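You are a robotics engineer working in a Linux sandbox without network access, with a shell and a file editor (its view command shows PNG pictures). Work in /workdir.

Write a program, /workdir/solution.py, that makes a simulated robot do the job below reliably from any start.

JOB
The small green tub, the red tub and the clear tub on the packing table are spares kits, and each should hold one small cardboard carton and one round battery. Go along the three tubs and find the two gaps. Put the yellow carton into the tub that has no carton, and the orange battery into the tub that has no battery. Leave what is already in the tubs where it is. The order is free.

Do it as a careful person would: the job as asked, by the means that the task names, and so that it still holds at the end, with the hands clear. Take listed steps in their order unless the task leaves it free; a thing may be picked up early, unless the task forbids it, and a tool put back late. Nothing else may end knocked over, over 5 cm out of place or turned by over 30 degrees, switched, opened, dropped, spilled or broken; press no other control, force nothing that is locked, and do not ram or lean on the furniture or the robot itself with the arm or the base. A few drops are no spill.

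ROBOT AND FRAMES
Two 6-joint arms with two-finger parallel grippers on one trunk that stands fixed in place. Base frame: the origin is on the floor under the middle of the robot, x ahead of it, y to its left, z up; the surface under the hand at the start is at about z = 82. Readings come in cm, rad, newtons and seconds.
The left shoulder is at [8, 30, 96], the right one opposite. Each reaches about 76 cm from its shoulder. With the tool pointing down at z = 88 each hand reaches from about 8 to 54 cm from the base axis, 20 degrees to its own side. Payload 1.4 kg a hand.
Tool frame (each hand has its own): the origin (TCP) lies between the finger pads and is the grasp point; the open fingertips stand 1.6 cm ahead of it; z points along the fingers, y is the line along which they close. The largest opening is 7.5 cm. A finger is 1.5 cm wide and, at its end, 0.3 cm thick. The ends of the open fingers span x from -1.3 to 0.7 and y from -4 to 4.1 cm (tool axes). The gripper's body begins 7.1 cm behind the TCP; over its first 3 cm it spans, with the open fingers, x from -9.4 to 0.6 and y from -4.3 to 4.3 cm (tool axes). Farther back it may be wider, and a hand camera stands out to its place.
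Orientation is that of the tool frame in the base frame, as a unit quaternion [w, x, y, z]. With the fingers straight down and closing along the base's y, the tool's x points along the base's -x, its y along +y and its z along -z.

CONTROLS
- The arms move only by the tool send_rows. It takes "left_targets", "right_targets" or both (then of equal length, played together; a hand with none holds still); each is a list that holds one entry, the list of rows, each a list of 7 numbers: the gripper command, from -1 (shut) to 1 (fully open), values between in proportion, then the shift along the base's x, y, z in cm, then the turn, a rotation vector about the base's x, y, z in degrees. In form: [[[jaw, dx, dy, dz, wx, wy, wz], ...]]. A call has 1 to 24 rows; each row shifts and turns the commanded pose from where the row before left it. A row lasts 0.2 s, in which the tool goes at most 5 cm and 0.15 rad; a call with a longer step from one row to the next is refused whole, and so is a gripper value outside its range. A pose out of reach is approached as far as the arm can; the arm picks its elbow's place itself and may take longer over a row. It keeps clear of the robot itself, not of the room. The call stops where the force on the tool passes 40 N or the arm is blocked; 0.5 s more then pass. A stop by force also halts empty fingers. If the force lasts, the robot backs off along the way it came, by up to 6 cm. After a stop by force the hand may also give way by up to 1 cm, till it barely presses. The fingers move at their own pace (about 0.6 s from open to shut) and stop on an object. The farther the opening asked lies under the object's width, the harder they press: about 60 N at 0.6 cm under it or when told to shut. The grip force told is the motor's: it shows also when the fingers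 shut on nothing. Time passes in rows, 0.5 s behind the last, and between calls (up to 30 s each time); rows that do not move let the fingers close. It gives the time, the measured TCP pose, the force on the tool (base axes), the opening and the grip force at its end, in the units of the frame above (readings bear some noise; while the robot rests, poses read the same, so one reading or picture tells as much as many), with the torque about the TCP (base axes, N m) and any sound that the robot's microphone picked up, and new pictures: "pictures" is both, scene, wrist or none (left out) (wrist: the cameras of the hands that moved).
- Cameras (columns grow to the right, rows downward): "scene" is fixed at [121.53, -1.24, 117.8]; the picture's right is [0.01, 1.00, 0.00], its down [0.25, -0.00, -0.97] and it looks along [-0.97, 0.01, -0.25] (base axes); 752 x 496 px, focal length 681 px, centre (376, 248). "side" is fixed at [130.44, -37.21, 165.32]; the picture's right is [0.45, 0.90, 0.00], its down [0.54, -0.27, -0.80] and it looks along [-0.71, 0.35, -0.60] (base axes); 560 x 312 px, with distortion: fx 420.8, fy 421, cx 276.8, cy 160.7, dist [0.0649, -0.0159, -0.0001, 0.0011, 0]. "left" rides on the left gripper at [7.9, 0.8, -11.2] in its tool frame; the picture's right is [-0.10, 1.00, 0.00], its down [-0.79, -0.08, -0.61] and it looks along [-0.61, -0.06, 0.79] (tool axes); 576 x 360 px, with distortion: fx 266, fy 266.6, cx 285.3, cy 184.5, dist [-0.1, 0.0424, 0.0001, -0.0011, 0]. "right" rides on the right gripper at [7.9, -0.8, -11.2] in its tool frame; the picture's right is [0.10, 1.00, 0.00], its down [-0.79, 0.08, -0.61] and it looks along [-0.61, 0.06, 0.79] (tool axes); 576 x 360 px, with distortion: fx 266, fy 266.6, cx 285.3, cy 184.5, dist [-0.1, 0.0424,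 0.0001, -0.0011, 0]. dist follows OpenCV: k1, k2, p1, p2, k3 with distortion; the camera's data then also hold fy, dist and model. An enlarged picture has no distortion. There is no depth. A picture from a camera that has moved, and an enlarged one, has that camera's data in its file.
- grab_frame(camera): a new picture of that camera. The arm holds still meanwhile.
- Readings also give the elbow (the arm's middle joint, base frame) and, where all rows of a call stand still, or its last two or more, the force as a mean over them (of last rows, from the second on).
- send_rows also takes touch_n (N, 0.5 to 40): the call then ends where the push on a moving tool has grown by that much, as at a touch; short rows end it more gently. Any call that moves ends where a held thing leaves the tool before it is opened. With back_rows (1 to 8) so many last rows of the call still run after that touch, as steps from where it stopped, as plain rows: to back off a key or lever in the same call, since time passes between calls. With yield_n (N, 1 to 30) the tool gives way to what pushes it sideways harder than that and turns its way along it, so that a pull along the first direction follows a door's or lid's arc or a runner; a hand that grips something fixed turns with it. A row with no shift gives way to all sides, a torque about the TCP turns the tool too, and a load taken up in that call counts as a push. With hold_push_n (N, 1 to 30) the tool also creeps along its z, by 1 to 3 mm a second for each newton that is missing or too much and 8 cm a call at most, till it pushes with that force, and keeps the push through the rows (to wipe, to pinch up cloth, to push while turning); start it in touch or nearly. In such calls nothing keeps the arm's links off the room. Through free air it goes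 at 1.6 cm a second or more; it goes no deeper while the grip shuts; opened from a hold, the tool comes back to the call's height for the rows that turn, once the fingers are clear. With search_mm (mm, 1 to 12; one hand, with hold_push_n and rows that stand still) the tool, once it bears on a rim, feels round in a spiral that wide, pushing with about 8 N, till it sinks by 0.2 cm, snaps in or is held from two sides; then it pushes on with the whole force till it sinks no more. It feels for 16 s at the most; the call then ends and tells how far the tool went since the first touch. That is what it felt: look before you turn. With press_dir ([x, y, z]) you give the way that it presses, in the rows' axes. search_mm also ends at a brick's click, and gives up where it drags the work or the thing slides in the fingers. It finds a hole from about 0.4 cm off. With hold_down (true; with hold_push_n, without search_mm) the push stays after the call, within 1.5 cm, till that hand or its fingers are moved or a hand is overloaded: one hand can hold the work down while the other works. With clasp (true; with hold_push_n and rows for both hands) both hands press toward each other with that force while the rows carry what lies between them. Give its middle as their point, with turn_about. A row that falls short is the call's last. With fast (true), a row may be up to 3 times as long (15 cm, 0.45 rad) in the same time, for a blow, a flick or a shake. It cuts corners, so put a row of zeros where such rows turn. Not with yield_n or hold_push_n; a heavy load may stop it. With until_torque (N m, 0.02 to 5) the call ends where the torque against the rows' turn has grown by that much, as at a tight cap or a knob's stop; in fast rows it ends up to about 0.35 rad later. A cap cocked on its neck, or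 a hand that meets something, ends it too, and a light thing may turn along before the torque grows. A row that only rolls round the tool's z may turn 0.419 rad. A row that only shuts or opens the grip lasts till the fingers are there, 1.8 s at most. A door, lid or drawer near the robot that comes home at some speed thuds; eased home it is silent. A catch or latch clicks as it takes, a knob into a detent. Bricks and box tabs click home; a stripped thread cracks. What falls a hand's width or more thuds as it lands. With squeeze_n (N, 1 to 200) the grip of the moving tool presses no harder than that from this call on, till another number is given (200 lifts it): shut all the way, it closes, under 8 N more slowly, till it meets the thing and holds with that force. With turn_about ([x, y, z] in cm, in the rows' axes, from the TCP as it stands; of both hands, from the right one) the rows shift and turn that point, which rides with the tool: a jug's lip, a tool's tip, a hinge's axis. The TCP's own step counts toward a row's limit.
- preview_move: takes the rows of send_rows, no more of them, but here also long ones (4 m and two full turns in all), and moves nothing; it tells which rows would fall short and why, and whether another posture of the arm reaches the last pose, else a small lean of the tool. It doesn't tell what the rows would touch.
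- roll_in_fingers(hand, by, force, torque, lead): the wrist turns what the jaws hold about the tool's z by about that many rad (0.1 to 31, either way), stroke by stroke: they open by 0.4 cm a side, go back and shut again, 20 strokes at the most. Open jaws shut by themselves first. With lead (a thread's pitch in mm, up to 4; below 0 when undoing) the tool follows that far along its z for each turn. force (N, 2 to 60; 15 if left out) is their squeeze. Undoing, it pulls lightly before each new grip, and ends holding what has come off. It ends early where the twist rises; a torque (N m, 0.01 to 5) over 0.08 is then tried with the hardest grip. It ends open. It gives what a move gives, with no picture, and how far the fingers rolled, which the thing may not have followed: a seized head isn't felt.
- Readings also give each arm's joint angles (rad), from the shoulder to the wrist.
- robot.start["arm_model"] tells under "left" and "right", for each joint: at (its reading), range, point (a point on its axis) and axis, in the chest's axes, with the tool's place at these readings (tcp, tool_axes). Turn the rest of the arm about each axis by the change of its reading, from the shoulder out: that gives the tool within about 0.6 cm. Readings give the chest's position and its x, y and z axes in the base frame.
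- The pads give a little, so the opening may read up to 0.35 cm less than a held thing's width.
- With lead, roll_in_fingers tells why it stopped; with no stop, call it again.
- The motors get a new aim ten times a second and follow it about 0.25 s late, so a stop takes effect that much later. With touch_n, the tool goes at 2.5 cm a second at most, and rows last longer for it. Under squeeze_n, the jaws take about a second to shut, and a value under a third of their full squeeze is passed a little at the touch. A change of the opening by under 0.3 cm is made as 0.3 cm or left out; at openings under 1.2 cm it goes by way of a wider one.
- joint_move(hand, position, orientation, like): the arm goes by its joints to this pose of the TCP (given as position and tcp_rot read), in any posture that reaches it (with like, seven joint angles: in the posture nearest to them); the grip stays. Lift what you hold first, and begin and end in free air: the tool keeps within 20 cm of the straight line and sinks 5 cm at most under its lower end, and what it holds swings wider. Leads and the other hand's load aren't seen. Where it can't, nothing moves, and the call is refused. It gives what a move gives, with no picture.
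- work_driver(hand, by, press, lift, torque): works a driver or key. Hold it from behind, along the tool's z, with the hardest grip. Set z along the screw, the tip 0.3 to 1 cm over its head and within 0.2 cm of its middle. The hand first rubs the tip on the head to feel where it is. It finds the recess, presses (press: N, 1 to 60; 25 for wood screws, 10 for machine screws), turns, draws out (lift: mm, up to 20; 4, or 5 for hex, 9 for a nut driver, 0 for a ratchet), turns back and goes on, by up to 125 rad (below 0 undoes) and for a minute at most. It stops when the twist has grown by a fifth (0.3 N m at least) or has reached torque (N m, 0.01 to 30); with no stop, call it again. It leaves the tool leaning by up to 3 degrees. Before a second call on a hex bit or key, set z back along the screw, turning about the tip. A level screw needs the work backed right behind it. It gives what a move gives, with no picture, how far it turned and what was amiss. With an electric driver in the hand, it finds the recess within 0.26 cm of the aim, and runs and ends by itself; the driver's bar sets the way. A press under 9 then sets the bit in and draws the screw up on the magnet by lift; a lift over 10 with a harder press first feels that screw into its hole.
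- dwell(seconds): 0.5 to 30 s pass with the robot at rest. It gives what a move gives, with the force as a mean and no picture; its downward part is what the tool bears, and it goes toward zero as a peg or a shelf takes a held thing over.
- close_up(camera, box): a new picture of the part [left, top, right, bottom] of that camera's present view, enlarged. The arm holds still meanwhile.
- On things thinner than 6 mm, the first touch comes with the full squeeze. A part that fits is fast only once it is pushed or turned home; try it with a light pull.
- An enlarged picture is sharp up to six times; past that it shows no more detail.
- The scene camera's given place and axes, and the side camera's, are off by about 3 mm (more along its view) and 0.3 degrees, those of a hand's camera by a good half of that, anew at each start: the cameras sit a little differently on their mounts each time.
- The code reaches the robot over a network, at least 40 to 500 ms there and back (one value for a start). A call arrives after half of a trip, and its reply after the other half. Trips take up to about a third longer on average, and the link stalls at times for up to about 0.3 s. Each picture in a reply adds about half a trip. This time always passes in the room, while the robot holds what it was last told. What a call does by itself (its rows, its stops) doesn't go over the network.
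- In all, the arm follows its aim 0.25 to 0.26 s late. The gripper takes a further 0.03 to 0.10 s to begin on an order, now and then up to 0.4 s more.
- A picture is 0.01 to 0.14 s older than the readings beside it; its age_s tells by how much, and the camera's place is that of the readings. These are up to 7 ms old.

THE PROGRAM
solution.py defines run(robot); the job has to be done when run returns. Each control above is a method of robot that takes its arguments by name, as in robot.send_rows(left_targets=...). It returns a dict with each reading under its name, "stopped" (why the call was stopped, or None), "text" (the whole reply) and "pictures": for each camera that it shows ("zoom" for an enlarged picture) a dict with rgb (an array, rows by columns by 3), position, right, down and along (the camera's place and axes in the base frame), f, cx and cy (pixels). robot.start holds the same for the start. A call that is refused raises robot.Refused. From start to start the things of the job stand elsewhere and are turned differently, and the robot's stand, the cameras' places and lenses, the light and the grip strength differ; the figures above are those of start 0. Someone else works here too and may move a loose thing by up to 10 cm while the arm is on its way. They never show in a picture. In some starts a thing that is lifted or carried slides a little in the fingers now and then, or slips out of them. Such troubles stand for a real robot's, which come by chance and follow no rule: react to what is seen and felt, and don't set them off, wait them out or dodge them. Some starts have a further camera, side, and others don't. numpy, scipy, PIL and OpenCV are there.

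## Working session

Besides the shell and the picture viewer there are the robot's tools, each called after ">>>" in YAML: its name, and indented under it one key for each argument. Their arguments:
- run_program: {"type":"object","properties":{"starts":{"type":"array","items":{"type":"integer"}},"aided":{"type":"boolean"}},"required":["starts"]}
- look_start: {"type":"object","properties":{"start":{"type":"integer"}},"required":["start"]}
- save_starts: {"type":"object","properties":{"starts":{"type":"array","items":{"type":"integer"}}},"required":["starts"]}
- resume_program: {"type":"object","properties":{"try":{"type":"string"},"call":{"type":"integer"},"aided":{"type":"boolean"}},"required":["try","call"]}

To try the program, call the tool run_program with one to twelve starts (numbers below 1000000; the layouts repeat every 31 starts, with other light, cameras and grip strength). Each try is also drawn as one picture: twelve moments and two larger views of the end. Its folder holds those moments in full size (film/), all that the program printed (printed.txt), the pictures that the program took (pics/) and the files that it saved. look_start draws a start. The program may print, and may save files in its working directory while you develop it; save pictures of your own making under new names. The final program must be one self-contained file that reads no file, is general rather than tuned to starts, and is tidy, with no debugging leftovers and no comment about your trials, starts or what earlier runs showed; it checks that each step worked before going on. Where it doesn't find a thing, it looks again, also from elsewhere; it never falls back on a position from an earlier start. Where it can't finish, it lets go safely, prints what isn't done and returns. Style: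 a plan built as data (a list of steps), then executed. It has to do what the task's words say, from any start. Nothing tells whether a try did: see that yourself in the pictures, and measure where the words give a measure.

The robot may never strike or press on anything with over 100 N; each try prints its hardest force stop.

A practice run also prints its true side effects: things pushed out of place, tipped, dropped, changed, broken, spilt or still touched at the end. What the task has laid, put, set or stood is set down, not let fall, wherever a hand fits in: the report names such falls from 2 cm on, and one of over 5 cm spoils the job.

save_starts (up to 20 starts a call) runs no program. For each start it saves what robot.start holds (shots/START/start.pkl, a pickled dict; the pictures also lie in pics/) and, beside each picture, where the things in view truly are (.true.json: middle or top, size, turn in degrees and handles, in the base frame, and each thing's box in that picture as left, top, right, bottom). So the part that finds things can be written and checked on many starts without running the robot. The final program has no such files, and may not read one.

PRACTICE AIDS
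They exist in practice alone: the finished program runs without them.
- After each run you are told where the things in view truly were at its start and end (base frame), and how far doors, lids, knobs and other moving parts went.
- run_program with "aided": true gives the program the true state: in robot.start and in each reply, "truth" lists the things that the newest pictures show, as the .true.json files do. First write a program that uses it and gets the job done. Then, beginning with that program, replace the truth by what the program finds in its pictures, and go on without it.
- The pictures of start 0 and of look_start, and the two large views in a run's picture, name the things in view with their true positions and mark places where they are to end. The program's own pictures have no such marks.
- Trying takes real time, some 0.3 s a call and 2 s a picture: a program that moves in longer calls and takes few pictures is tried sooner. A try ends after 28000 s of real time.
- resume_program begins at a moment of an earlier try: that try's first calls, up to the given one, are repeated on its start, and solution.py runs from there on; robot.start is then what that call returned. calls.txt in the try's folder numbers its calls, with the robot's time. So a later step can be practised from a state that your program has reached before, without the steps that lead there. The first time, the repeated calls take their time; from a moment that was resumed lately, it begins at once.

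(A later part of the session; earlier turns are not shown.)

```bash
cd /workdir; cat > summ.py <<'E'
import json,glob,pickle,os
import numpy as np
for s in range(40):
    th={}
    for f in glob.glob(f'shots/{s}/pics/*.true.json'):
        for t in json.load(open(f))['things']:
            th[(t['name'],tuple(t['centre']))]=t
    st=pickle.load(open(f'shots/{s}/start.pkl','rb'))
    print('==',s,list(st['pictures']),st['left_position'],st['right_position'],st['chest position'], st['pictures']['scene']['position'],st['pictures']['scene']['along'],st['pictures']['scene']['f'],st['pictures']['scene']['rgb'].shape)
    for k,t in sorted(th.items()):
        if any(w in t['name'] for w in ['carton','tub','cell','food']):
            print('   ',t['name'],t['centre'],t.get('size'),t.get('yaw'),t.get('tilt'))
E
python3 summ.py | head -400
```

```text
== 0 ['scene', 'right', 'left', 'side'] [39.89, 29.97, 88.47] [39.74, -30.03, 88.46] [0.0, 0.01, 95.99] [121.53  -1.24 117.8 ] [-0.9671  0.0132 -0.2539] 681.4 (496, 752, 3)
    finished badge tub [61.0, -3.0, 83.7] [13.0, 10.0, 3.5] 90.0 0
    food box [59.0, 30.0, 85.0] [16.2, 9.0, 6.1] -180.0 0
    rechargeable cell [47.7, 12.9, 82.7] [1.4, 5.0, 1.4] -116.0 0
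    rechargeable cell [54.6, 30.0, 83.1] [1.4, 5.0, 1.4] 90.0 0
    valve carton [50.7, -4.9, 83.4] [2.8, 7.5, 2.8] 104.0 0
    valve carton [58.5, 15.0, 83.8] [2.8, 7.5, 2.8] 90.0 0
    valve carton [61.5, 30.0, 83.8] [2.8, 7.5, 2.8] 90.0 0
    weak valve tub [61.0, 15.0, 84.0] [11.0, 14.0, 4.0] 90.0 0
== 1 ['scene', 'right', 'left', 'side'] [39.78, 29.83, 88.45] [39.61, -30.06, 88.42] [-0.02, -0.01, 96.01] [119.12 -20.9  126.65] [-0.8926  0.2401 -0.3815] 681.4 (496, 752, 3)
    finished badge tub [60.1, 1.5, 83.7] [13.0, 10.0, 3.5] -163.0 0
    food box [64.0, 30.0, 85.0] [16.2, 9.0, 6.1] -180.0 0
    rechargeable cell [47.8, 19.5, 82.7] [1.4, 5.0, 1.4] 115.0 0
    rechargeable cell [57.2, 0.6, 83.1] [1.4, 5.0, 1.4] -163.0 0
    rechargeable cell [59.6, 30.0, 83.1] [1.4, 5.0, 1.4] 90.0 0
    valve carton [50.6, -10.1, 83.4] [2.8, 7.5, 2.8] -120.0 0
    valve carton [63.5, 15.0, 83.8] [2.8, 7.5, 2.8] 90.0 0
    valve carton [66.5, 30.0, 83.8] [2.8, 7.5, 2.8] 90.0 0
    weak valve tub [66.0, 15.0, 84.0] [11.0, 14.0, 4.0] 90.0 0
== 2 ['scene', 'right', 'left', 'side'] [39.59, 30.25, 88.47] [39.93, -30.14, 88.47] [0.02, -0.01, 96.01] [102.74 -45.05 122.23] [-0.7714  0.5324 -0.3487] 622.3 (496, 752, 3)
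    finished badge tub [58.4, -8.9, 83.7] [13.0, 10.0, 3.5] 69.0 0
    food box [59.0, 25.0, 85.0] [16.2, 9.0, 6.1] -180.0 0
    rechargeable cell [42.8, 20.2, 82.7] [1.4, 5.0, 1.4] -9.0 0
    rechargeable cell [54.6, 25.0, 83.1] [1.4, 5.0, 1.4] 90.0 0
    rechargeable cell [59.4, -6.1, 83.1] [1.4, 5.0, 1.4] 69.0 0
    valve carton [47.4, 5.0, 83.4] [2.8, 7.5, 2.8] 108.0 0
    valve carton [58.5, 10.0, 83.8] [2.8, 7.5, 2.8] 90.0 0
    valve carton [61.5, 25.0, 83.8] [2.8, 7.5, 2.8] 90.0 0
    weak valve tub [61.0, 10.0, 84.0] [11.0, 14.0, 4.0] 90.0 0
== 3 ['scene', 'right', 'left', 'side'] [39.73, 30.01, 88.57] [39.72, -29.75, 88.43] [-0.0, 0.0, 95.99] [124.07   9.38 119.41] [-0.9533 -0.0933 -0.2873] 674.7 (496, 752, 3)
    finished badge tub [64.4, -5.0, 83.7] [13.0, 10.0, 3.5] -82.0 0
    food box [64.0, 25.0, 85.0] [16.2, 9.0, 6.1] -180.0 0
    rechargeable cell [48.7, 13.6, 82.7] [1.4, 5.0, 1.4] 78.0 0
    rechargeable cell [59.6, 25.0, 83.1] [1.4, 5.0, 1.4] 90.0 0
    rechargeable cell [64.8, -8.0, 83.1] [1.4, 5.0, 1.4] -82.0 0
    valve carton [53.3, -12.8, 83.4] [2.8, 7.5, 2.8] 27.0 0
    valve carton [63.5, 10.0, 83.8] [2.8, 7.5, 2.8] 90.0 0
    valve carton [66.5, 25.0, 83.8] [2.8, 7.5, 2.8] 90.0 0
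    weak valve tub [66.0, 10.0, 84.0] [11.0, 14.0, 4.0] 90.0 0
== 4 ['scene', 'right', 'left', 'side'] [39.42, 30.16, 89.05] [39.79, -29.98, 88.42] [-0.01, -0.01, 96.01] [110.45 -34.56 124.73] [-0.8456  0.3679 -0.3869] 629.1 (496, 752, 3)
    finished badge tub [58.9, -12.5, 83.7] [13.0, 10.0, 3.5] 67.0 0
    food box [59.0, 20.0, 85.0] [16.2, 9.0, 6.1] -180.0 0
    rechargeable cell [42.8, 16.9, 82.7] [1.4, 5.0, 1.4] 164.0 0
    rechargeable cell [54.6, 20.0, 83.1] [1.4, 5.0, 1.4] 90.0 0
    rechargeable cell [60.1, -9.7, 83.1] [1.4, 5.0, 1.4] 67.0 0
    valve carton [46.9, -1.7, 83.4] [2.8, 7.5, 2.8] 146.0 0
    valve carton [58.5, 5.0, 83.8] [2.8, 7.5, 2.8] 90.0 0
    valve carton [61.5, 20.0, 83.8] [2.8, 7.5, 2.8] 90.0 0
    weak valve tub [61.0, 5.0, 84.0] [11.0, 14.0, 4.0] 90.0 0
== 5 ['scene', 'right', 'left', 'side'] [39.68, 29.99, 88.55] [39.74, -30.28, 88.45] [-0.01, 0.01, 96.0] [110.91  22.57 127.81] [-0.8675 -0.2481 -0.431 ] 665.5 (496, 752, 3)
    finished badge tub [58.9, -8.7, 83.7] [13.0, 10.0, 3.5] -5.0 0
    food box [59.0, 25.0, 85.0] [16.2, 9.0, 6.1] -180.0 0
    rechargeable cell [49.9, 8.9, 82.7] [1.4, 5.0, 1.4] -73.0 0
    rechargeable cell [54.6, 25.0, 83.1] [1.4, 5.0, 1.4] 90.0 0
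    rechargeable cell [61.9, -9.0, 83.1] [1.4, 5.0, 1.4] -5.0 0
    valve carton [40.5, -13.9, 83.4] [2.8, 7.5, 2.8] 87.0 0
    valve carton [58.5, 10.0, 83.8] [2.8, 7.5, 2.8] 90.0 0
    valve carton [61.5, 25.0, 83.8] [2.8, 7.5, 2.8] 90.0 0
    weak valve tub [61.0, 10.0, 84.0] [11.0, 14.0, 4.0] 90.0 0
== 6 ['scene', 'right', 'left', 'side'] [39.71, 30.33, 88.58] [39.79, -29.99, 88.45] [0.0, -0.0, 96.0] [129.69 -17.87 124.83] [-0.9184  0.1909 -0.3464] 681.4 (496, 752, 3)
    finished badge tub [69.9, -0.3, 83.7] [13.0, 10.0, 3.5] 85.0 0
    food box [69.0, 30.0, 85.0] [16.2, 9.0, 6.1] -180.0 0
    rechargeable cell [56.1, 10.2, 82.7] [1.4, 5.0, 1.4] 14.0 0
    rechargeable cell [64.6, 30.0, 83.1] [1.4, 5.0, 1.4] 90.0 0
    rechargeable cell [70.2, 2.7, 83.1] [1.4, 5.0, 1.4] 85.0 0
    valve carton [58.8, 1.1, 83.4] [2.8, 7.5, 2.8] 118.0 0
    valve carton [68.5, 15.0, 83.8] [2.8, 7.5, 2.8] 90.0 0
    valve carton [71.5, 30.0, 83.8] [2.8, 7.5, 2.8] 90.0 0
    weak valve tub [71.0, 15.0, 84.0] [11.0, 14.0, 4.0] 90.0 0
== 7 ['scene', 'right', 'left', 'side'] [39.73, 29.87, 88.57] [39.96, -30.0, 88.46] [0.01, 0.0, 96.01] [ 92.92 -56.53 116.57] [-0.604   0.7529 -0.2614] 642.3 (496, 752, 3)
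    finished badge tub [58.3, -6.7, 83.7] [13.0, 10.0, 3.5] -139.0 0
    food box [59.0, 25.0, 85.0] [16.2, 9.0, 6.1] -180.0 0
    rechargeable cell [50.3, 8.5, 82.7] [1.4, 5.0, 1.4] -122.0 0
    rechargeable cell [54.6, 25.0, 83.1] [1.4, 5.0, 1.4] 90.0 0
    rechargeable cell [56.1, -8.7, 83.1] [1.4, 5.0, 1.4] -139.0 0
    valve carton [41.7, -15.8, 83.4] [2.8, 7.5, 2.8] 47.0 0
    valve carton [58.5, 10.0, 83.8] [2.8, 7.5, 2.8] 90.0 0
    valve carton [61.5, 25.0, 83.8] [2.8, 7.5, 2.8] 90.0 0
    weak valve tub [61.0, 10.0, 84.0] [11.0, 14.0, 4.0] 90.0 0
== 8 ['scene', 'right', 'left', 'side'] [39.35, 30.11, 88.83] [39.95, -29.71, 88.48] [0.0, -0.0, 96.0] [120.1  -21.11 128.66] [-0.8865  0.2121 -0.4112] 681.4 (496, 752, 3)
    finished badge tub [62.0, -6.7, 83.7] [13.0, 10.0, 3.5] 97.0 0
    food box [64.0, 25.0, 85.0] [16.2, 9.0, 6.1] -180.0 0
    rechargeable cell [51.6, 15.5, 82.7] [1.4, 5.0, 1.4] 145.0 0
    rechargeable cell [59.6, 25.0, 83.1] [1.4, 5.0, 1.4] 90.0 0
    rechargeable cell [61.6, -3.7, 83.1] [1.4, 5.0, 1.4] 97.0 0
    valve carton [51.0, -9.3, 83.4] [2.8, 7.5, 2.8] 81.0 0
    valve carton [63.5, 10.0, 83.8] [2.8, 7.5, 2.8] 90.0 0
    valve carton [66.5, 25.0, 83.8] [2.8, 7.5, 2.8] 90.0 0
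    weak valve tub [66.0, 10.0, 84.0] [11.0, 14.0, 4.0] 90.0 0
== 9 ['scene', 'right', 'left', 'side'] [39.64, 29.75, 88.58] [39.35, -29.78, 88.42] [-0.01, 0.01, 96.0] [152.03  20.14 143.55] [-0.8932 -0.1512 -0.4236] 681.4 (496, 752, 3)
    finished badge tub [61.7, -1.4, 83.7] [13.0, 10.0, 3.5] 155.0 0
    food box [64.0, 30.0, 85.0] [16.2, 9.0, 6.1] -180.0 0
    rechargeable cell [50.7, 20.2, 82.7] [1.4, 5.0, 1.4] -131.0 0
    rechargeable cell [59.0, -0.1, 83.1] [1.4, 5.0, 1.4] 155.0 0
    rechargeable cell [59.6, 30.0, 83.1] [1.4, 5.0, 1.4] 90.0 0
    valve carton [49.0, 12.2, 83.4] [2.8, 7.5, 2.8] -3.0 0
    valve carton [63.5, 15.0, 83.8] [2.8, 7.5, 2.8] 90.0 0
    valve carton [66.5, 30.0, 83.8] [2.8, 7.5, 2.8] 90.0 0
    weak valve tub [66.0, 15.0, 84.0] [11.0, 14.0, 4.0] 90.0 0
== 10 ['scene', 'right', 'left', 'side'] [39.65, 30.17, 88.54] [39.76, -29.77, 88.44] [-0.0, -0.01, 96.0] [109.57 -45.7  125.71] [-0.7622  0.536  -0.363 ] 681.4 (496, 752, 3)
    finished badge tub [62.8, -5.3, 83.7] [13.0, 10.0, 3.5] 3.0 0
    food box [64.0, 30.0, 85.0] [16.2, 9.0, 6.1] -180.0 0
    rechargeable cell [48.2, 29.1, 82.7] [1.4, 5.0, 1.4] 80.0 0
    rechargeable cell [59.6, 30.0, 83.1] [1.4, 5.0, 1.4] 90.0 0
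    rechargeable cell [65.8, -5.1, 83.1] [1.4, 5.0, 1.4] 3.0 0
    valve carton [48.4, 1.5, 83.4] [2.8, 7.5, 2.8] -83.0 0
    valve carton [63.5, 15.0, 83.8] [2.8, 7.5, 2.8] 90.0 0
    valve carton [66.5, 30.0, 83.8] [2.8, 7.5, 2.8] 90.0 0
    weak valve tub [66.0, 15.0, 84.0] [11.0, 14.0, 4.0] 90.0 0
== 11 ['scene', 'right', 'left', 'side'] [39.81, 30.27, 88.52] [39.43, -29.76, 88.46] [0.01, 0.0, 96.02] [113.14 -37.27 121.85] [-0.8451  0.4246 -0.3249] 670.5 (496, 752, 3)
    finished badge tub [63.4, -5.2, 83.7] [13.0, 10.0, 3.5] -93.0 0
    food box [64.0, 25.0, 85.0] [16.2, 9.0, 6.1] -180.0 0
    rechargeable cell [53.0, 11.2, 82.7] [1.4, 5.0, 1.4] -58.0 0
    rechargeable cell [59.6, 25.0, 83.1] [1.4, 5.0, 1.4] 90.0 0
    rechargeable cell [63.3, -8.2, 83.1] [1.4, 5.0, 1.4] -93.0 0
    valve carton [46.9, -14.8, 83.4] [2.8, 7.5, 2.8] 71.0 0
    valve carton [63.5, 10.0, 83.8] [2.8, 7.5, 2.8] 90.0 0
    valve carton [66.5, 25.0, 83.8] [2.8, 7.5, 2.8] 90.0 0
    weak valve tub [66.0, 10.0, 84.0] [11.0, 14.0, 4.0] 90.0 0
== 12 ['scene', 'right', 'left', 'side'] [39.65, 30.33, 88.47] [39.8, -29.75, 88.37] [0.02, 0.01, 96.0] [ 97.15 -52.97 128.64] [-0.6359  0.6362 -0.4369] 618.8 (496, 752, 3)
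    finished badge tub [63.7, -8.0, 83.7] [13.0, 10.0, 3.5] -162.0 0
    food box [64.0, 25.0, 85.0] [16.2, 9.0, 6.1] -180.0 0
    rechargeable cell [54.0, 6.6, 82.7] [1.4, 5.0, 1.4] 99.0 0
    rechargeable cell [59.6, 25.0, 83.1] [1.4, 5.0, 1.4] 90.0 0
    rechargeable cell [60.9, -9.0, 83.1] [1.4, 5.0, 1.4] -162.0 0
    valve carton [45.9, -6.5, 83.4] [2.8, 7.5, 2.8] 3.0 0
    valve carton [63.5, 10.0, 83.8] [2.8, 7.5, 2.8] 90.0 0
    valve carton [66.5, 25.0, 83.8] [2.8, 7.5, 2.8] 90.0 0
    weak valve tub [66.0, 10.0, 84.0] [11.0, 14.0, 4.0] 90.0 0
== 13 ['scene', 'right', 'left', 'side'] [39.91, 30.28, 88.47] [39.41, -29.97, 88.44] [0.02, -0.0, 95.98] [121.41  16.03 125.26] [-0.9114 -0.1582 -0.3798] 681.4 (496, 752, 3)
    finished badge tub [66.0, -8.0, 83.7] [13.0, 10.0, 3.5] 90.0 0
    food box [64.0, 25.0, 85.0] [16.2, 9.0, 6.1] -180.0 0
    rechargeable cell [47.4, 23.7, 82.7] [1.4, 5.0, 1.4] -149.0 0
    rechargeable cell [59.6, 25.0, 83.1] [1.4, 5.0, 1.4] 90.0 0
    rechargeable cell [66.0, -5.0, 83.1] [1.4, 5.0, 1.4] 90.0 0
    valve carton [54.8, -11.2, 83.4] [2.8, 7.5, 2.8] -140.0 0
    valve carton [63.5, 10.0, 83.8] [2.8, 7.5, 2.8] 90.0 0
    valve carton [66.5, 25.0, 83.8] [2.8, 7.5, 2.8] 90.0 0
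    weak valve tub [66.0, 10.0, 84.0] [11.0, 14.0, 4.0] 90.0 0
== 14 ['scene', 'right', 'left', 'side'] [39.72, 30.21, 88.53] [39.4, -30.09, 88.45] [-0.01, -0.0, 96.01] [118.14  -9.39 123.27] [-0.9333  0.0998 -0.3449] 681.4 (496, 752, 3)
    finished badge tub [57.5, -15.9, 83.7] [13.0, 10.0, 3.5] 84.0 0
    food box [59.0, 20.0, 85.0] [16.2, 9.0, 6.1] -180.0 0
    rechargeable cell [54.5, 12.8, 82.7] [1.4, 5.0, 1.4] -91.0 0
    rechargeable cell [54.6, 20.0, 83.1] [1.4, 5.0, 1.4] 90.0 0
    rechargeable cell [57.8, -12.9, 83.1] [1.4, 5.0, 1.4] 84.0 0
    valve carton [41.6, -2.7, 83.4] [2.8, 7.5, 2.8] 145.0 0
    valve carton [58.5, 5.0, 83.8] [2.8, 7.5, 2.8] 90.0 0
    valve carton [61.5, 20.0, 83.8] [2.8, 7.5, 2.8] 90.0 0
    weak valve tub [61.0, 5.0, 84.0] [11.0, 14.0, 4.0] 90.0 0
== 15 ['scene', 'right', 'left', 'side'] [39.66, 29.83, 88.46] [39.77, -30.06, 88.42] [0.02, -0.0, 95.99] [108.2   42.18 124.08] [-0.7808 -0.5011 -0.3732] 651.1 (496, 752, 3)
    finished badge tub [63.7, -5.3, 83.7] [13.0, 10.0, 3.5] 164.0 0
    food box [64.0, 30.0, 85.0] [16.2, 9.0, 6.1] -180.0 0
    rechargeable cell [55.2, 19.2, 82.7] [1.4, 5.0, 1.4] 18.0 0
    rechargeable cell [59.6, 30.0, 83.1] [1.4, 5.0, 1.4] 90.0 0
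    rechargeable cell [60.8, -4.5, 83.1] [1.4, 5.0, 1.4] 164.0 0
    valve carton [45.1, 7.4, 83.4] [2.8, 7.5, 2.8] 85.0 0
    valve carton [63.5, 15.0, 83.8] [2.8, 7.5, 2.8] 90.0 0
    valve carton [66.5, 30.0, 83.8] [2.8, 7.5, 2.8] 90.0 0
    weak valve tub [66.0, 15.0, 84.0] [11.0, 14.0, 4.0] 90.0 0
== 16 ['scene', 'right', 'left', 'side'] [39.86, 30.3, 88.56] [39.67, -29.75, 88.44] [-0.01, -0.01, 95.99] [116.21  18.36 130.78] [-0.8625 -0.2077 -0.4615] 670.1 (496, 752, 3)
    finished badge tub [59.4, -13.5, 83.7] [13.0, 10.0, 3.5] 12.0 0
    food box [64.0, 20.0, 85.0] [16.2, 9.0, 6.1] -180.0 0
    rechargeable cell [52.3, 0.1, 82.7] [1.4, 5.0, 1.4] -166.0 0
    rechargeable cell [59.6, 20.0, 83.1] [1.4, 5.0, 1.4] 90.0 0
    rechargeable cell [62.3, -12.9, 83.1] [1.4, 5.0, 1.4] 12.0 0
    valve carton [44.4, -15.5, 83.4] [2.8, 7.5, 2.8] 25.0 0
    valve carton [63.5, 5.0, 83.8] [2.8, 7.5, 2.8] 90.0 0
    valve carton [66.5, 20.0, 83.8] [2.8, 7.5, 2.8] 90.0 0
    weak valve tub [66.0, 5.0, 84.0] [11.0, 14.0, 4.0] 90.0 0
== 17 ['scene', 'right', 'left', 'side'] [39.72, 29.96, 88.54] [39.78, -29.96, 88.45] [-0.0, 0.01, 96.0] [119.97 -29.52 118.27] [-0.9125  0.3116 -0.2651] 681.4 (496, 752, 3)
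    finished badge tub [62.6, -9.8, 83.7] [13.0, 10.0, 3.5] -88.0 0
    food box [64.0, 25.0, 85.0] [16.2, 9.0, 6.1] -180.0 0
    rechargeable cell [55.2, 7.3, 82.7] [1.4, 5.0, 1.4] -92.0 0
    rechargeable cell [59.6, 25.0, 83.1] [1.4, 5.0, 1.4] 90.0 0
    rechargeable cell [62.7, -12.8, 83.1] [1.4, 5.0, 1.4] -88.0 0
    valve carton [50.2, -11.4, 83.4] [2.8, 7.5, 2.8] -132.0 0
    valve carton [63.5, 10.0, 83.8] [2.8, 7.5, 2.8] 90.0 0
    valve carton [66.5, 25.0, 83.8] [2.8, 7.5, 2.8] 90.0 0
    weak valve tub [66.0, 10.0, 84.0] [11.0, 14.0, 4.0] 90.0 0
== 18 ['scene', 'right', 'left', 'side'] [39.94, 30.24, 88.5] [39.88, -29.73, 88.49] [-0.01, 0.01, 96.0] [108.42  35.78 127.13] [-0.819  -0.4006 -0.4108] 673.3 (496, 752, 3)
    finished badge tub [58.6, -3.3, 83.7] [13.0, 10.0, 3.5] -123.0 0
    food box [59.0, 30.0, 85.0] [16.2, 9.0, 6.1] -180.0 0
    rechargeable cell [46.8, 13.9, 82.7] [1.4, 5.0, 1.4] 127.0 0
    rechargeable cell [54.6, 30.0, 83.1] [1.4, 5.0, 1.4] 90.0 0
    rechargeable cell [57.0, -5.8, 83.1] [1.4, 5.0, 1.4] -123.0 0
    valve carton [45.5, 6.7, 83.4] [2.8, 7.5, 2.8] 36.0 0
    valve carton [58.5, 15.0, 83.8] [2.8, 7.5, 2.8] 90.0 0
    valve carton [61.5, 30.0, 83.8] [2.8, 7.5, 2.8] 90.0 0
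    weak valve tub [61.0, 15.0, 84.0] [11.0, 14.0, 4.0] 90.0 0
== 19 ['scene', 'right', 'left', 'side'] [39.84, 30.28, 88.49] [39.65, -29.7, 88.43] [-0.0, 0.01, 96.03] [111.87  33.99 130.17] [-0.8094 -0.3629 -0.4617] 662.8 (496, 752, 3)
    finished badge tub [63.0, -4.8, 83.7] [13.0, 10.0, 3.5] -6.0 0
    food box [64.0, 30.0, 85.0] [16.2, 9.0, 6.1] -180.0 0
    rechargeable cell [54.9, 21.9, 82.7] [1.4, 5.0, 1.4] 126.0 0
    rechargeable cell [59.6, 30.0, 83.1] [1.4, 5.0, 1.4] 90.0 0
    rechargeable cell [66.0, -5.1, 83.1] [1.4, 5.0, 1.4] -6.0 0
    valve carton [46.7, -7.6, 83.4] [2.8, 7.5, 2.8] 157.0 0
    valve carton [63.5, 15.0, 83.8] [2.8, 7.5, 2.8] 90.0 0
    valve carton [66.5, 30.0, 83.8] [2.8, 7.5, 2.8] 90.0 0
    weak valve tub [66.0, 15.0, 84.0] [11.0, 14.0, 4.0] 90.0 0
== 20 ['scene', 'right', 'left', 'side'] [39.4, 30.21, 89.25] [39.85, -29.96, 88.46] [-0.0, -0.0, 96.01] [107.17 -39.7  125.32] [-0.8122  0.4255 -0.3992] 619.2 (496, 752, 3)
    finished badge tub [58.5, -14.8, 83.7] [13.0, 10.0, 3.5] 11.0 0
    food box [59.0, 20.0, 85.0] [16.2, 9.0, 6.1] -180.0 0
    rechargeable cell [39.1, 18.9, 82.7] [1.4, 5.0, 1.4] -37.0 0
    rechargeable cell [54.6, 20.0, 83.1] [1.4, 5.0, 1.4] 90.0 0
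    rechargeable cell [61.4, -14.2, 83.1] [1.4, 5.0, 1.4] 11.0 0
    valve carton [43.9, -11.4, 83.4] [2.8, 7.5, 2.8] 0.0 0
    valve carton [58.5, 5.0, 83.8] [2.8, 7.5, 2.8] 90.0 0
    valve carton [61.5, 20.0, 83.8] [2.8, 7.5, 2.8] 90.0 0
    weak valve tub [61.0, 5.0, 84.0] [11.0, 14.0, 4.0] 90.0 0
== 21 ['scene', 'right', 'left', 'side'] [39.73, 29.99, 88.5] [39.68, -29.98, 88.44] [-0.0, -0.0, 96.0] [ 84.29 -66.33 121.86] [-0.4346  0.8534 -0.2879] 681.4 (496, 752, 3)
    finished badge tub [61.8, 0.2, 83.7] [13.0, 10.0, 3.5] 69.0 0
    food box [64.0, 30.0, 85.0] [16.2, 9.0, 6.1] -180.0 0
    rechargeable cell [55.0, 14.2, 82.7] [1.4, 5.0, 1.4] -149.0 0
    rechargeable cell [59.6, 30.0, 83.1] [1.4, 5.0, 1.4] 90.0 0
    rechargeable cell [62.9, 3.0, 83.1] [1.4, 5.0, 1.4] 69.0 0
    valve carton [47.7, 6.2, 83.4] [2.8, 7.5, 2.8] -26.0 0
    valve carton [63.5, 15.0, 83.8] [2.8, 7.5, 2.8] 90.0 0
    valve carton [66.5, 30.0, 83.8] [2.8, 7.5, 2.8] 90.0 0
    weak valve tub [66.0, 15.0, 84.0] [11.0, 14.0, 4.0] 90.0 0
== 22 ['scene', 'right', 'left', 'side'] [39.83, 29.79, 88.5] [39.77, -29.94, 88.45] [-0.0, -0.01, 96.01] [ 61.32 -76.51 124.62] [-0.0239  0.9404 -0.3392] 681.4 (496, 752, 3)
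    finished badge tub [68.8, -13.9, 83.7] [13.0, 10.0, 3.5] -112.0 0
    food box [69.0, 20.0, 85.0] [16.2, 9.0, 6.1] -180.0 0
    rechargeable cell [58.6, 5.9, 82.7] [1.4, 5.0, 1.4] 125.0 0
    rechargeable cell [64.6, 20.0, 83.1] [1.4, 5.0, 1.4] 90.0 0
    rechargeable cell [67.7, -16.7, 83.1] [1.4, 5.0, 1.4] -112.0 0
    valve carton [55.1, -9.2, 83.4] [2.8, 7.5, 2.8] 111.0 0
    valve carton [68.5, 5.0, 83.8] [2.8, 7.5, 2.8] 90.0 0
    valve carton [71.5, 20.0, 83.8] [2.8, 7.5, 2.8] 90.0 0
    weak valve tub [71.0, 5.0, 84.0] [11.0, 14.0, 4.0] 90.0 0
== 23 ['scene', 'right', 'left', 'side'] [39.7, 29.76, 88.46] [39.96, -29.98, 88.44] [0.0, 0.0, 95.99] [127.22  16.79 114.49] [-0.9668 -0.1731 -0.188 ] 681.4 (496, 752, 3)
    finished badge tub [63.7, -7.5, 83.7] [13.0, 10.0, 3.5] 75.0 0
    food box [69.0, 25.0, 85.0] [16.2, 9.0, 6.1] -180.0 0
    rechargeable cell [51.5, 18.9, 82.7] [1.4, 5.0, 1.4] -33.0 0
    rechargeable cell [64.5, -4.6, 83.1] [1.4, 5.0, 1.4] 75.0 0
    rechargeable cell [64.6, 25.0, 83.1] [1.4, 5.0, 1.4] 90.0 0
    valve carton [49.1, -13.4, 83.4] [2.8, 7.5, 2.8] 9.0 0
    valve carton [68.5, 10.0, 83.8] [2.8, 7.5, 2.8] 90.0 0
    valve carton [71.5, 25.0, 83.8] [2.8, 7.5, 2.8] 90.0 0
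    weak valve tub [71.0, 10.0, 84.0] [11.0, 14.0, 4.0] 90.0 0
== 24 ['scene', 'right', 'left', 'side'] [39.35, 30.09, 89.05] [39.73, -29.74, 88.44] [0.01, -0.01, 96.01] [124.72   0.49 115.1 ] [-0.9764 -0.0031 -0.2158] 675.3 (496, 752, 3)
    finished badge tub [66.0, -3.0, 83.7] [13.0, 10.0, 3.5] 90.0 0
    food box [64.0, 30.0, 85.0] [16.2, 9.0, 6.1] -180.0 0
    rechargeable cell [47.2, 19.5, 82.7] [1.4, 5.0, 1.4] 64.0 0
    rechargeable cell [59.6, 30.0, 83.1] [1.4, 5.0, 1.4] 90.0 0
    valve carton [54.0, -4.5, 83.4] [2.8, 7.5, 2.8] -62.0 0
    valve carton [63.5, 15.0, 83.8] [2.8, 7.5, 2.8] 90.0 0
    valve carton [66.5, 30.0, 83.8] [2.8, 7.5, 2.8] 90.0 0
    weak valve tub [66.0, 15.0, 84.0] [11.0, 14.0, 4.0] 90.0 0
== 25 ['scene', 'right', 'left', 'side'] [39.83, 30.07, 88.51] [39.7, -29.72, 88.39] [-0.01, 0.0, 95.99] [120.54   6.39 128.33] [-0.9002 -0.0612 -0.4312] 681.4 (496, 752, 3)
    finished badge tub [64.9, -11.3, 83.7] [13.0, 10.0, 3.5] 85.0 0
    food box [64.0, 20.0, 85.0] [16.2, 9.0, 6.1] -180.0 0
    rechargeable cell [50.9, 8.7, 82.7] [1.4, 5.0, 1.4] -122.0 0
    rechargeable cell [59.6, 20.0, 83.1] [1.4, 5.0, 1.4] 90.0 0
    rechargeable cell [65.1, -8.3, 83.1] [1.4, 5.0, 1.4] 85.0 0
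    valve carton [46.8, -20.4, 83.4] [2.8, 7.5, 2.8] 55.0 0
    valve carton [63.5, 5.0, 83.8] [2.8, 7.5, 2.8] 90.0 0
    valve carton [66.5, 20.0, 83.8] [2.8, 7.5, 2.8] 90.0 0
    weak valve tub [66.0, 5.0, 84.0] [11.0, 14.0, 4.0] 90.0 0
== 26 ['scene', 'right', 'left', 'side'] [39.88, 30.09, 88.49] [39.82, -29.74, 88.29] [0.02, 0.01, 96.01] [117.99 -15.96 132.68] [-0.8537  0.1645 -0.494 ] 671.0 (496, 752, 3)
    finished badge tub [66.0, -13.0, 83.7] [13.0, 10.0, 3.5] 90.0 0
    food box [64.0, 20.0, 85.0] [16.2, 9.0, 6.1] -180.0 0
    rechargeable cell [44.1, 12.2, 82.7] [1.4, 5.0, 1.4] 160.0 0
    rechargeable cell [59.6, 20.0, 83.1] [1.4, 5.0, 1.4] 90.0 0
    rechargeable cell [66.0, -10.0, 83.1] [1.4, 5.0, 1.4] 90.0 0
    valve carton [56.4, -7.1, 83.4] [2.8, 7.5, 2.8] -145.0 0
    valve carton [63.5, 5.0, 83.8] [2.8, 7.5, 2.8] 90.0 0
    valve carton [66.5, 20.0, 83.8] [2.8, 7.5, 2.8] 90.0 0
    weak valve tub [66.0, 5.0, 84.0] [11.0, 14.0, 4.0] 90.0 0
== 27 ['scene', 'right', 'left', 'side'] [39.7, 29.93, 88.49] [39.37, -30.23, 88.45] [-0.02, 0.0, 96.0] [109.1  -37.95 122.91] [-0.8412  0.4277 -0.3308] 681.4 (496, 752, 3)
    finished badge tub [57.6, -4.9, 83.7] [13.0, 10.0, 3.5] 94.0 0
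    food box [59.0, 25.0, 85.0] [16.2, 9.0, 6.1] -180.0 0
    rechargeable cell [47.0, 18.6, 82.7] [1.4, 5.0, 1.4] 89.0 0
    rechargeable cell [54.6, 25.0, 83.1] [1.4, 5.0, 1.4] 90.0 0
    rechargeable cell [57.4, -1.9, 83.1] [1.4, 5.0, 1.4] 94.0 0
    valve carton [46.1, -3.5, 83.4] [2.8, 7.5, 2.8] -176.0 0
    valve carton [58.5, 10.0, 83.8] [2.8, 7.5, 2.8] 90.0 0
    valve carton [61.5, 25.0, 83.8] [2.8, 7.5, 2.8] 90.0 0
    weak valve tub [61.0, 10.0, 84.0] [11.0, 14.0, 4.0] 90.0 0
== 28 ['scene', 'right', 'left', 'side'] [39.67, 29.73, 88.54] [39.73, -29.74, 88.42] [0.01, 0.01, 96.0] [123.47  -6.53 118.02] [-0.9613  0.067  -0.2672] 667.0 (496, 752, 3)
    finished badge tub [54.7, -10.2, 83.7] [13.0, 10.0, 3.5] 45.0 0
    food box [64.0, 25.0, 85.0] [16.2, 9.0, 6.1] -180.0 0
    rechargeable cell [47.0, 12.8, 82.7] [1.4, 5.0, 1.4] 47.0 0
    rechargeable cell [56.8, -8.1, 83.1] [1.4, 5.0, 1.4] 45.0 0
    rechargeable cell [59.6, 25.0, 83.1] [1.4, 5.0, 1.4] 90.0 0
    valve carton [52.4, 3.0, 83.4] [2.8, 7.5, 2.8] -134.0 0
    valve carton [63.5, 10.0, 83.8] [2.8, 7.5, 2.8] 90.0 0
    valve carton [66.5, 25.0, 83.8] [2.8, 7.5, 2.8] 90.0 0
    weak valve tub [66.0, 10.0, 84.0] [11.0, 14.0, 4.0] 90.0 0
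== 29 ['scene', 'right', 'left', 'side'] [39.73, 29.89, 88.45] [39.65, -29.93, 88.4] [0.01, 0.0, 95.99] [116.81 -15.87 114.63] [-0.9598  0.174  -0.2202] 650.9 (496, 752, 3)
    finished badge tub [61.0, -3.0, 83.7] [13.0, 10.0, 3.5] 90.0 0
    food box [59.0, 30.0, 85.0] [16.2, 9.0, 6.1] -180.0 0
    rechargeable cell [41.3, 19.2, 82.7] [1.4, 5.0, 1.4] 40.0 0
    rechargeable cell [54.6, 30.0, 83.1] [1.4, 5.0, 1.4] 90.0 0
    valve carton [49.9, -11.0, 83.4] [2.8, 7.5, 2.8] -126.0 0
    valve carton [58.5, 15.0, 83.8] [2.8, 7.5, 2.8] 90.0 0
    valve carton [61.5, 30.0, 83.8] [2.8, 7.5, 2.8] 90.0 0
    weak valve tub [61.0, 15.0, 84.0] [11.0, 14.0, 4.0] 90.0 0
== 30 ['scene', 'right', 'left', 'side'] [39.83, 29.98, 88.55] [39.68, -30.26, 88.48] [-0.01, 0.01, 96.01] [109.85 -53.64 115.93] [-0.7506  0.6169 -0.2368] 679.0 (496, 752, 3)
    finished badge tub [69.6, -5.2, 83.7] [13.0, 10.0, 3.5] -99.0 0
    food box [69.0, 25.0, 85.0] [16.2, 9.0, 6.1] -180.0 0
    rechargeable cell [59.8, 2.3, 82.7] [1.4, 5.0, 1.4] -81.0 0
    rechargeable cell [64.6, 25.0, 83.1] [1.4, 5.0, 1.4] 90.0 0
    rechargeable cell [69.2, -8.2, 83.1] [1.4, 5.0, 1.4] -99.0 0
    valve carton [51.6, -13.2, 83.4] [2.8, 7.5, 2.8] 82.0 0
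    valve carton [68.5, 10.0, 83.8] [2.8, 7.5, 2.8] 90.0 0
    valve carton [71.5, 25.0, 83.8] [2.8, 7.5, 2.8] 90.0 0
    weak valve tub [71.0, 10.0, 84.0] [11.0, 14.0, 4.0] 90.0 0
== 31 ['scene', 'right', 'left', 'side'] [39.89, 30.2, 88.53] [39.67, -29.97, 88.43] [0.01, -0.01, 96.0] [111.89 -35.32 121.34] [-0.8564  0.4126 -0.3105] 681.4 (496, 752, 3)
    finished badge tub [61.0, -3.0, 83.7] [13.0, 10.0, 3.5] 90.0 0
    food box [59.0, 30.0, 85.0] [16.2, 9.0, 6.1] -180.0 0
    rechargeable cell [47.7, 12.9, 82.7] [1.4, 5.0, 1.4] -116.0 0
    rechargeable cell [54.6, 30.0, 83.1] [1.4, 5.0, 1.4] 90.0 0
    valve carton [50.7, -4.9, 83.4] [2.8, 7.5, 2.8] 104.0 0
    valve carton [58.5, 15.0, 83.8] [2.8, 7.5, 2.8] 90.0 0
    valve carton [61.5, 30.0, 83.8] [2.8, 7.5, 2.8] 90.0 0
    weak valve tub [61.0, 15.0, 84.0] [11.0, 14.0, 4.0] 90.0 0
== 32 ['scene', 'right', 'left', 'side'] [39.81, 30.08, 88.47] [39.49, -29.75, 88.4] [0.01, -0.0, 96.01] [108.87 -42.14 126.48] [-0.7776  0.5102 -0.3676] 681.4 (496, 752, 3)
    finished badge tub [60.1, 1.5, 83.7] [13.0, 10.0, 3.5] -163.0 0
    food box [64.0, 30.0, 85.0] [16.2, 9.0, 6.1] -180.0 0
    rechargeable cell [47.8, 19.5, 82.7] [1.4, 5.0, 1.4] 115.0 0
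    rechargeable cell [57.2, 0.6, 83.1] [1.4, 5.0, 1.4] -163.0 0
    rechargeable cell [59.6, 30.0, 83.1] [1.4, 5.0, 1.4] 90.0 0
    valve carton [50.6, -10.1, 83.4] [2.8, 7.5, 2.8] -120.0 0
    valve carton [63.5, 15.0, 83.8] [2.8, 7.5, 2.8] 90.0 0
    valve carton [66.5, 30.0, 83.8] [2.8, 7.5, 2.8] 90.0 0
    weak valve tub [66.0, 15.0, 84.0] [11.0, 14.0, 4.0] 90.0 0
== 33 ['scene', 'right', 'left', 'side'] [39.64, 30.08, 88.51] [39.93, -30.01, 88.43] [0.0, 0.01, 95.99] [118.27   0.75 120.02] [-0.9536 -0.0079 -0.301 ] 665.7 (496, 752, 3)
    finished badge tub [58.4, -8.9, 83.7] [13.0, 10.0, 3.5] 69.0 0
    food box [59.0, 25.0, 85.0] [16.2, 9.0, 6.1] -180.0 0
    rechargeable cell [42.8, 20.2, 82.7] [1.4, 5.0, 1.4] -9.0 0
    rechargeable cell [54.6, 25.0, 83.1] [1.4, 5.0, 1.4] 90.0 0
    rechargeable cell [59.4, -6.1, 83.1] [1.4, 5.0, 1.4] 69.0 0
    valve carton [47.4, 5.0, 83.4] [2.8, 7.5, 2.8] 108.0 0
    valve carton [58.5, 10.0, 83.8] [2.8, 7.5, 2.8] 90.0 0
    valve carton [61.5, 25.0, 83.8] [2.8, 7.5, 2.8] 90.0 0
    weak valve tub [61.0, 10.0, 84.0] [11.0, 14.0, 4.0] 90.0 0
== 34 ['scene', 'right', 'left', 'side'] [39.78, 30.0, 88.57] [39.74, -29.98, 88.46] [0.01, 0.01, 96.01] [105.53 -52.53 112.64] [-0.7623  0.6193 -0.188 ] 676.2 (496, 752, 3)
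    finished badge tub [64.4, -5.0, 83.7] [13.0, 10.0, 3.5] -82.0 0
    food box [64.0, 25.0, 85.0] [16.2, 9.0, 6.1] -180.0 0
    rechargeable cell [48.7, 13.6, 82.7] [1.4, 5.0, 1.4] 78.0 0
    rechargeable cell [59.6, 25.0, 83.1] [1.4, 5.0, 1.4] 90.0 0
    rechargeable cell [64.8, -8.0, 83.1] [1.4, 5.0, 1.4] -82.0 0
    valve carton [53.3, -12.8, 83.4] [2.8, 7.5, 2.8] 27.0 0
    valve carton [63.5, 10.0, 83.8] [2.8, 7.5, 2.8] 90.0 0
    valve carton [66.5, 25.0, 83.8] [2.8, 7.5, 2.8] 90.0 0
    weak valve tub [66.0, 10.0, 84.0] [11.0, 14.0, 4.0] 90.0 0
== 35 ['scene', 'right', 'left', 'side'] [39.35, 29.97, 88.95] [39.73, -30.23, 88.42] [-0.0, -0.01, 96.0] [116.16  22.53 121.43] [-0.9082 -0.2809 -0.3103] 681.4 (496, 752, 3)
    finished badge tub [58.9, -12.5, 83.7] [13.0, 10.0, 3.5] 67.0 0
    food box [59.0, 20.0, 85.0] [16.2, 9.0, 6.1] -180.0 0
    rechargeable cell [42.8, 16.9, 82.7] [1.4, 5.0, 1.4] 164.0 0
    rechargeable cell [54.6, 20.0, 83.1] [1.4, 5.0, 1.4] 90.0 0
    rechargeable cell [60.1, -9.7, 83.1] [1.4, 5.0, 1.4] 67.0 0
    valve carton [46.9, -1.7, 83.4] [2.8, 7.5, 2.8] 146.0 0
    valve carton [58.5, 5.0, 83.8] [2.8, 7.5, 2.8] 90.0 0
    valve carton [61.5, 20.0, 83.8] [2.8, 7.5, 2.8] 90.0 0
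    weak valve tub [61.0, 5.0, 84.0] [11.0, 14.0, 4.0] 90.0 0
== 36 ['scene', 'right', 'left', 'side'] [39.69, 30.33, 88.56] [39.69, -30.07, 88.44] [0.0, 0.01, 96.04] [109.06 -33.62 120.44] [-0.8655  0.3829 -0.3229] 625.8 (496, 752, 3)
    finished badge tub [58.9, -8.7, 83.7] [13.0, 10.0, 3.5] -5.0 0
    food box [59.0, 25.0, 85.0] [16.2, 9.0, 6.1] -180.0 0
    rechargeable cell [49.9, 8.9, 82.7] [1.4, 5.0, 1.4] -73.0 0
    rechargeable cell [54.6, 25.0, 83.1] [1.4, 5.0, 1.4] 90.0 0
    rechargeable cell [61.9, -9.0, 83.1] [1.4, 5.0, 1.4] -5.0 0
    valve carton [40.5, -13.9, 83.4] [2.8, 7.5, 2.8] 87.0 0
    valve carton [58.5, 10.0, 83.8] [2.8, 7.5, 2.8] 90.0 0
    valve carton [61.5, 25.0, 83.8] [2.8, 7.5, 2.8] 90.0 0
    weak valve tub [61.0, 10.0, 84.0] [11.0, 14.0, 4.0] 90.0 0
== 37 ['scene', 'right', 'left', 'side'] [39.7, 30.02, 88.56] [39.85, -29.97, 88.44] [-0.0, -0.02, 96.0] [129.85  25.22 115.32] [-0.9503 -0.2425 -0.1952] 681.4 (496, 752, 3)
    finished badge tub [69.9, -0.3, 83.7] [13.0, 10.0, 3.5] 85.0 0
    food box [69.0, 30.0, 85.0] [16.2, 9.0, 6.1] -180.0 0
    rechargeable cell [56.1, 10.2, 82.7] [1.4, 5.0, 1.4] 14.0 0
    rechargeable cell [64.6, 30.0, 83.1] [1.4, 5.0, 1.4] 90.0 0
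    rechargeable cell [70.2, 2.7, 83.1] [1.4, 5.0, 1.4] 85.0 0
    valve carton [58.8, 1.1, 83.4] [2.8, 7.5, 2.8] 118.0 0
    valve carton [68.5, 15.0, 83.8] [2.8, 7.5, 2.8] 90.0 0
    valve carton [71.5, 30.0, 83.8] [2.8, 7.5, 2.8] 90.0 0
    weak valve tub [71.0, 15.0, 84.0] [11.0, 14.0, 4.0] 90.0 0
== 38 ['scene', 'right', 'left', 'side'] [39.73, 29.95, 88.58] [39.97, -29.98, 88.46] [-0.0, 0.01, 96.01] [110.04  21.69 131.64] [-0.8428 -0.2367 -0.4835] 673.2 (496, 752, 3)
    finished badge tub [58.3, -6.7, 83.7] [13.0, 10.0, 3.5] -139.0 0
    food box [59.0, 25.0, 85.0] [16.2, 9.0, 6.1] -180.0 0
    rechargeable cell [50.3, 8.5, 82.7] [1.4, 5.0, 1.4] -122.0 0
    rechargeable cell [54.6, 25.0, 83.1] [1.4, 5.0, 1.4] 90.0 0
    rechargeable cell [56.1, -8.7, 83.1] [1.4, 5.0, 1.4] -139.0 0
    valve carton [41.7, -15.8, 83.4] [2.8, 7.5, 2.8] 47.0 0
    valve carton [58.5, 10.0, 83.8] [2.8, 7.5, 2.8] 90.0 0
    valve carton [61.5, 25.0, 83.8] [2.8, 7.5, 2.8] 90.0 0
    weak valve tub [61.0, 10.0, 84.0] [11.0, 14.0, 4.0] 90.0 0
== 39 ['scene', 'right', 'left', 'side'] [39.33, 30.1, 88.83] [39.95, -29.72, 88.45] [0.01, 0.01, 96.0] [144.71 -44.93 143.87] [-0.8404  0.3446 -0.4183] 681.4 (496, 752, 3)
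    finished badge tub [62.0, -6.7, 83.7] [13.0, 10.0, 3.5] 97.0 0
    food box [64.0, 25.0, 85.0] [16.2, 9.0, 6.1] -180.0 0
    rechargeable cell [51.6, 15.5, 82.7] [1.4, 5.0, 1.4] 145.0 0
    rechargeable cell [59.6, 25.0, 83.1] [1.4, 5.0, 1.4] 90.0 0
    rechargeable cell [61.6, -3.7, 83.1] [1.4, 5.0, 1.4] 97.0 0
    valve carton [51.0, -9.3, 83.4] [2.8, 7.5, 2.8] 81.0 0
    valve carton [63.5, 10.0, 83.8] [2.8, 7.5, 2.8] 90.0 0
    valve carton [66.5, 25.0, 83.8] [2.8, 7.5, 2.8] 90.0 0
    weak valve tub [66.0, 10.0, 84.0] [11.0, 14.0, 4.0] 90.0 0
```

```bash
cd /workdir; mkdir -p v; cat > mont.py <<'E'
import sys,pickle,numpy as np,cv2
def montage(ims,cols,fn,scale=1):
    h=max(i.shape[0] for i in ims);w=max(i.shape[1] for i in ims)
    rows=(len(ims)+cols-1)//cols
    M=np.zeros((rows*h,cols*w,3),np.uint8)
    for k,i in enumerate(ims):
        M[k//cols*h:k//cols*h+i.shape[0],k%cols*w:k%cols*w+i.shape[1]]=i
    if scale!=1: M=cv2.resize(M,None,fx=scale,fy=scale,interpolation=cv2.INTER_AREA if scale<1 else cv2.INTER_CUBIC)
    cv2.imwrite(fn,M[...,::-1])
if __name__=='__main__':
    cam=sys.argv[1]; ss=[int(a) for a in sys.argv[4:]]
    ims=[]
    for s in ss:
        st=pickle.load(open(f'shots/{s}/start.pkl','rb'))
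        im=st['pictures'][cam]['rgb'].copy()
        cv2.putText(im,str(s),(5,25),0,0.9,(255,255,0),2)
        ims.append(im)
    montage(ims,int(sys.argv[2]),sys.argv[3])
E
python3 mont.py scene 2 v/a.png 0 1 2 3 4 5; python3 mont.py scene 2 v/b.png 7 9 14 21 22 23; python3 mont.py side 3 v/c.png 0 1 2 3 4 5 6 7 8 9 10 11
```

```text
(no output)
```

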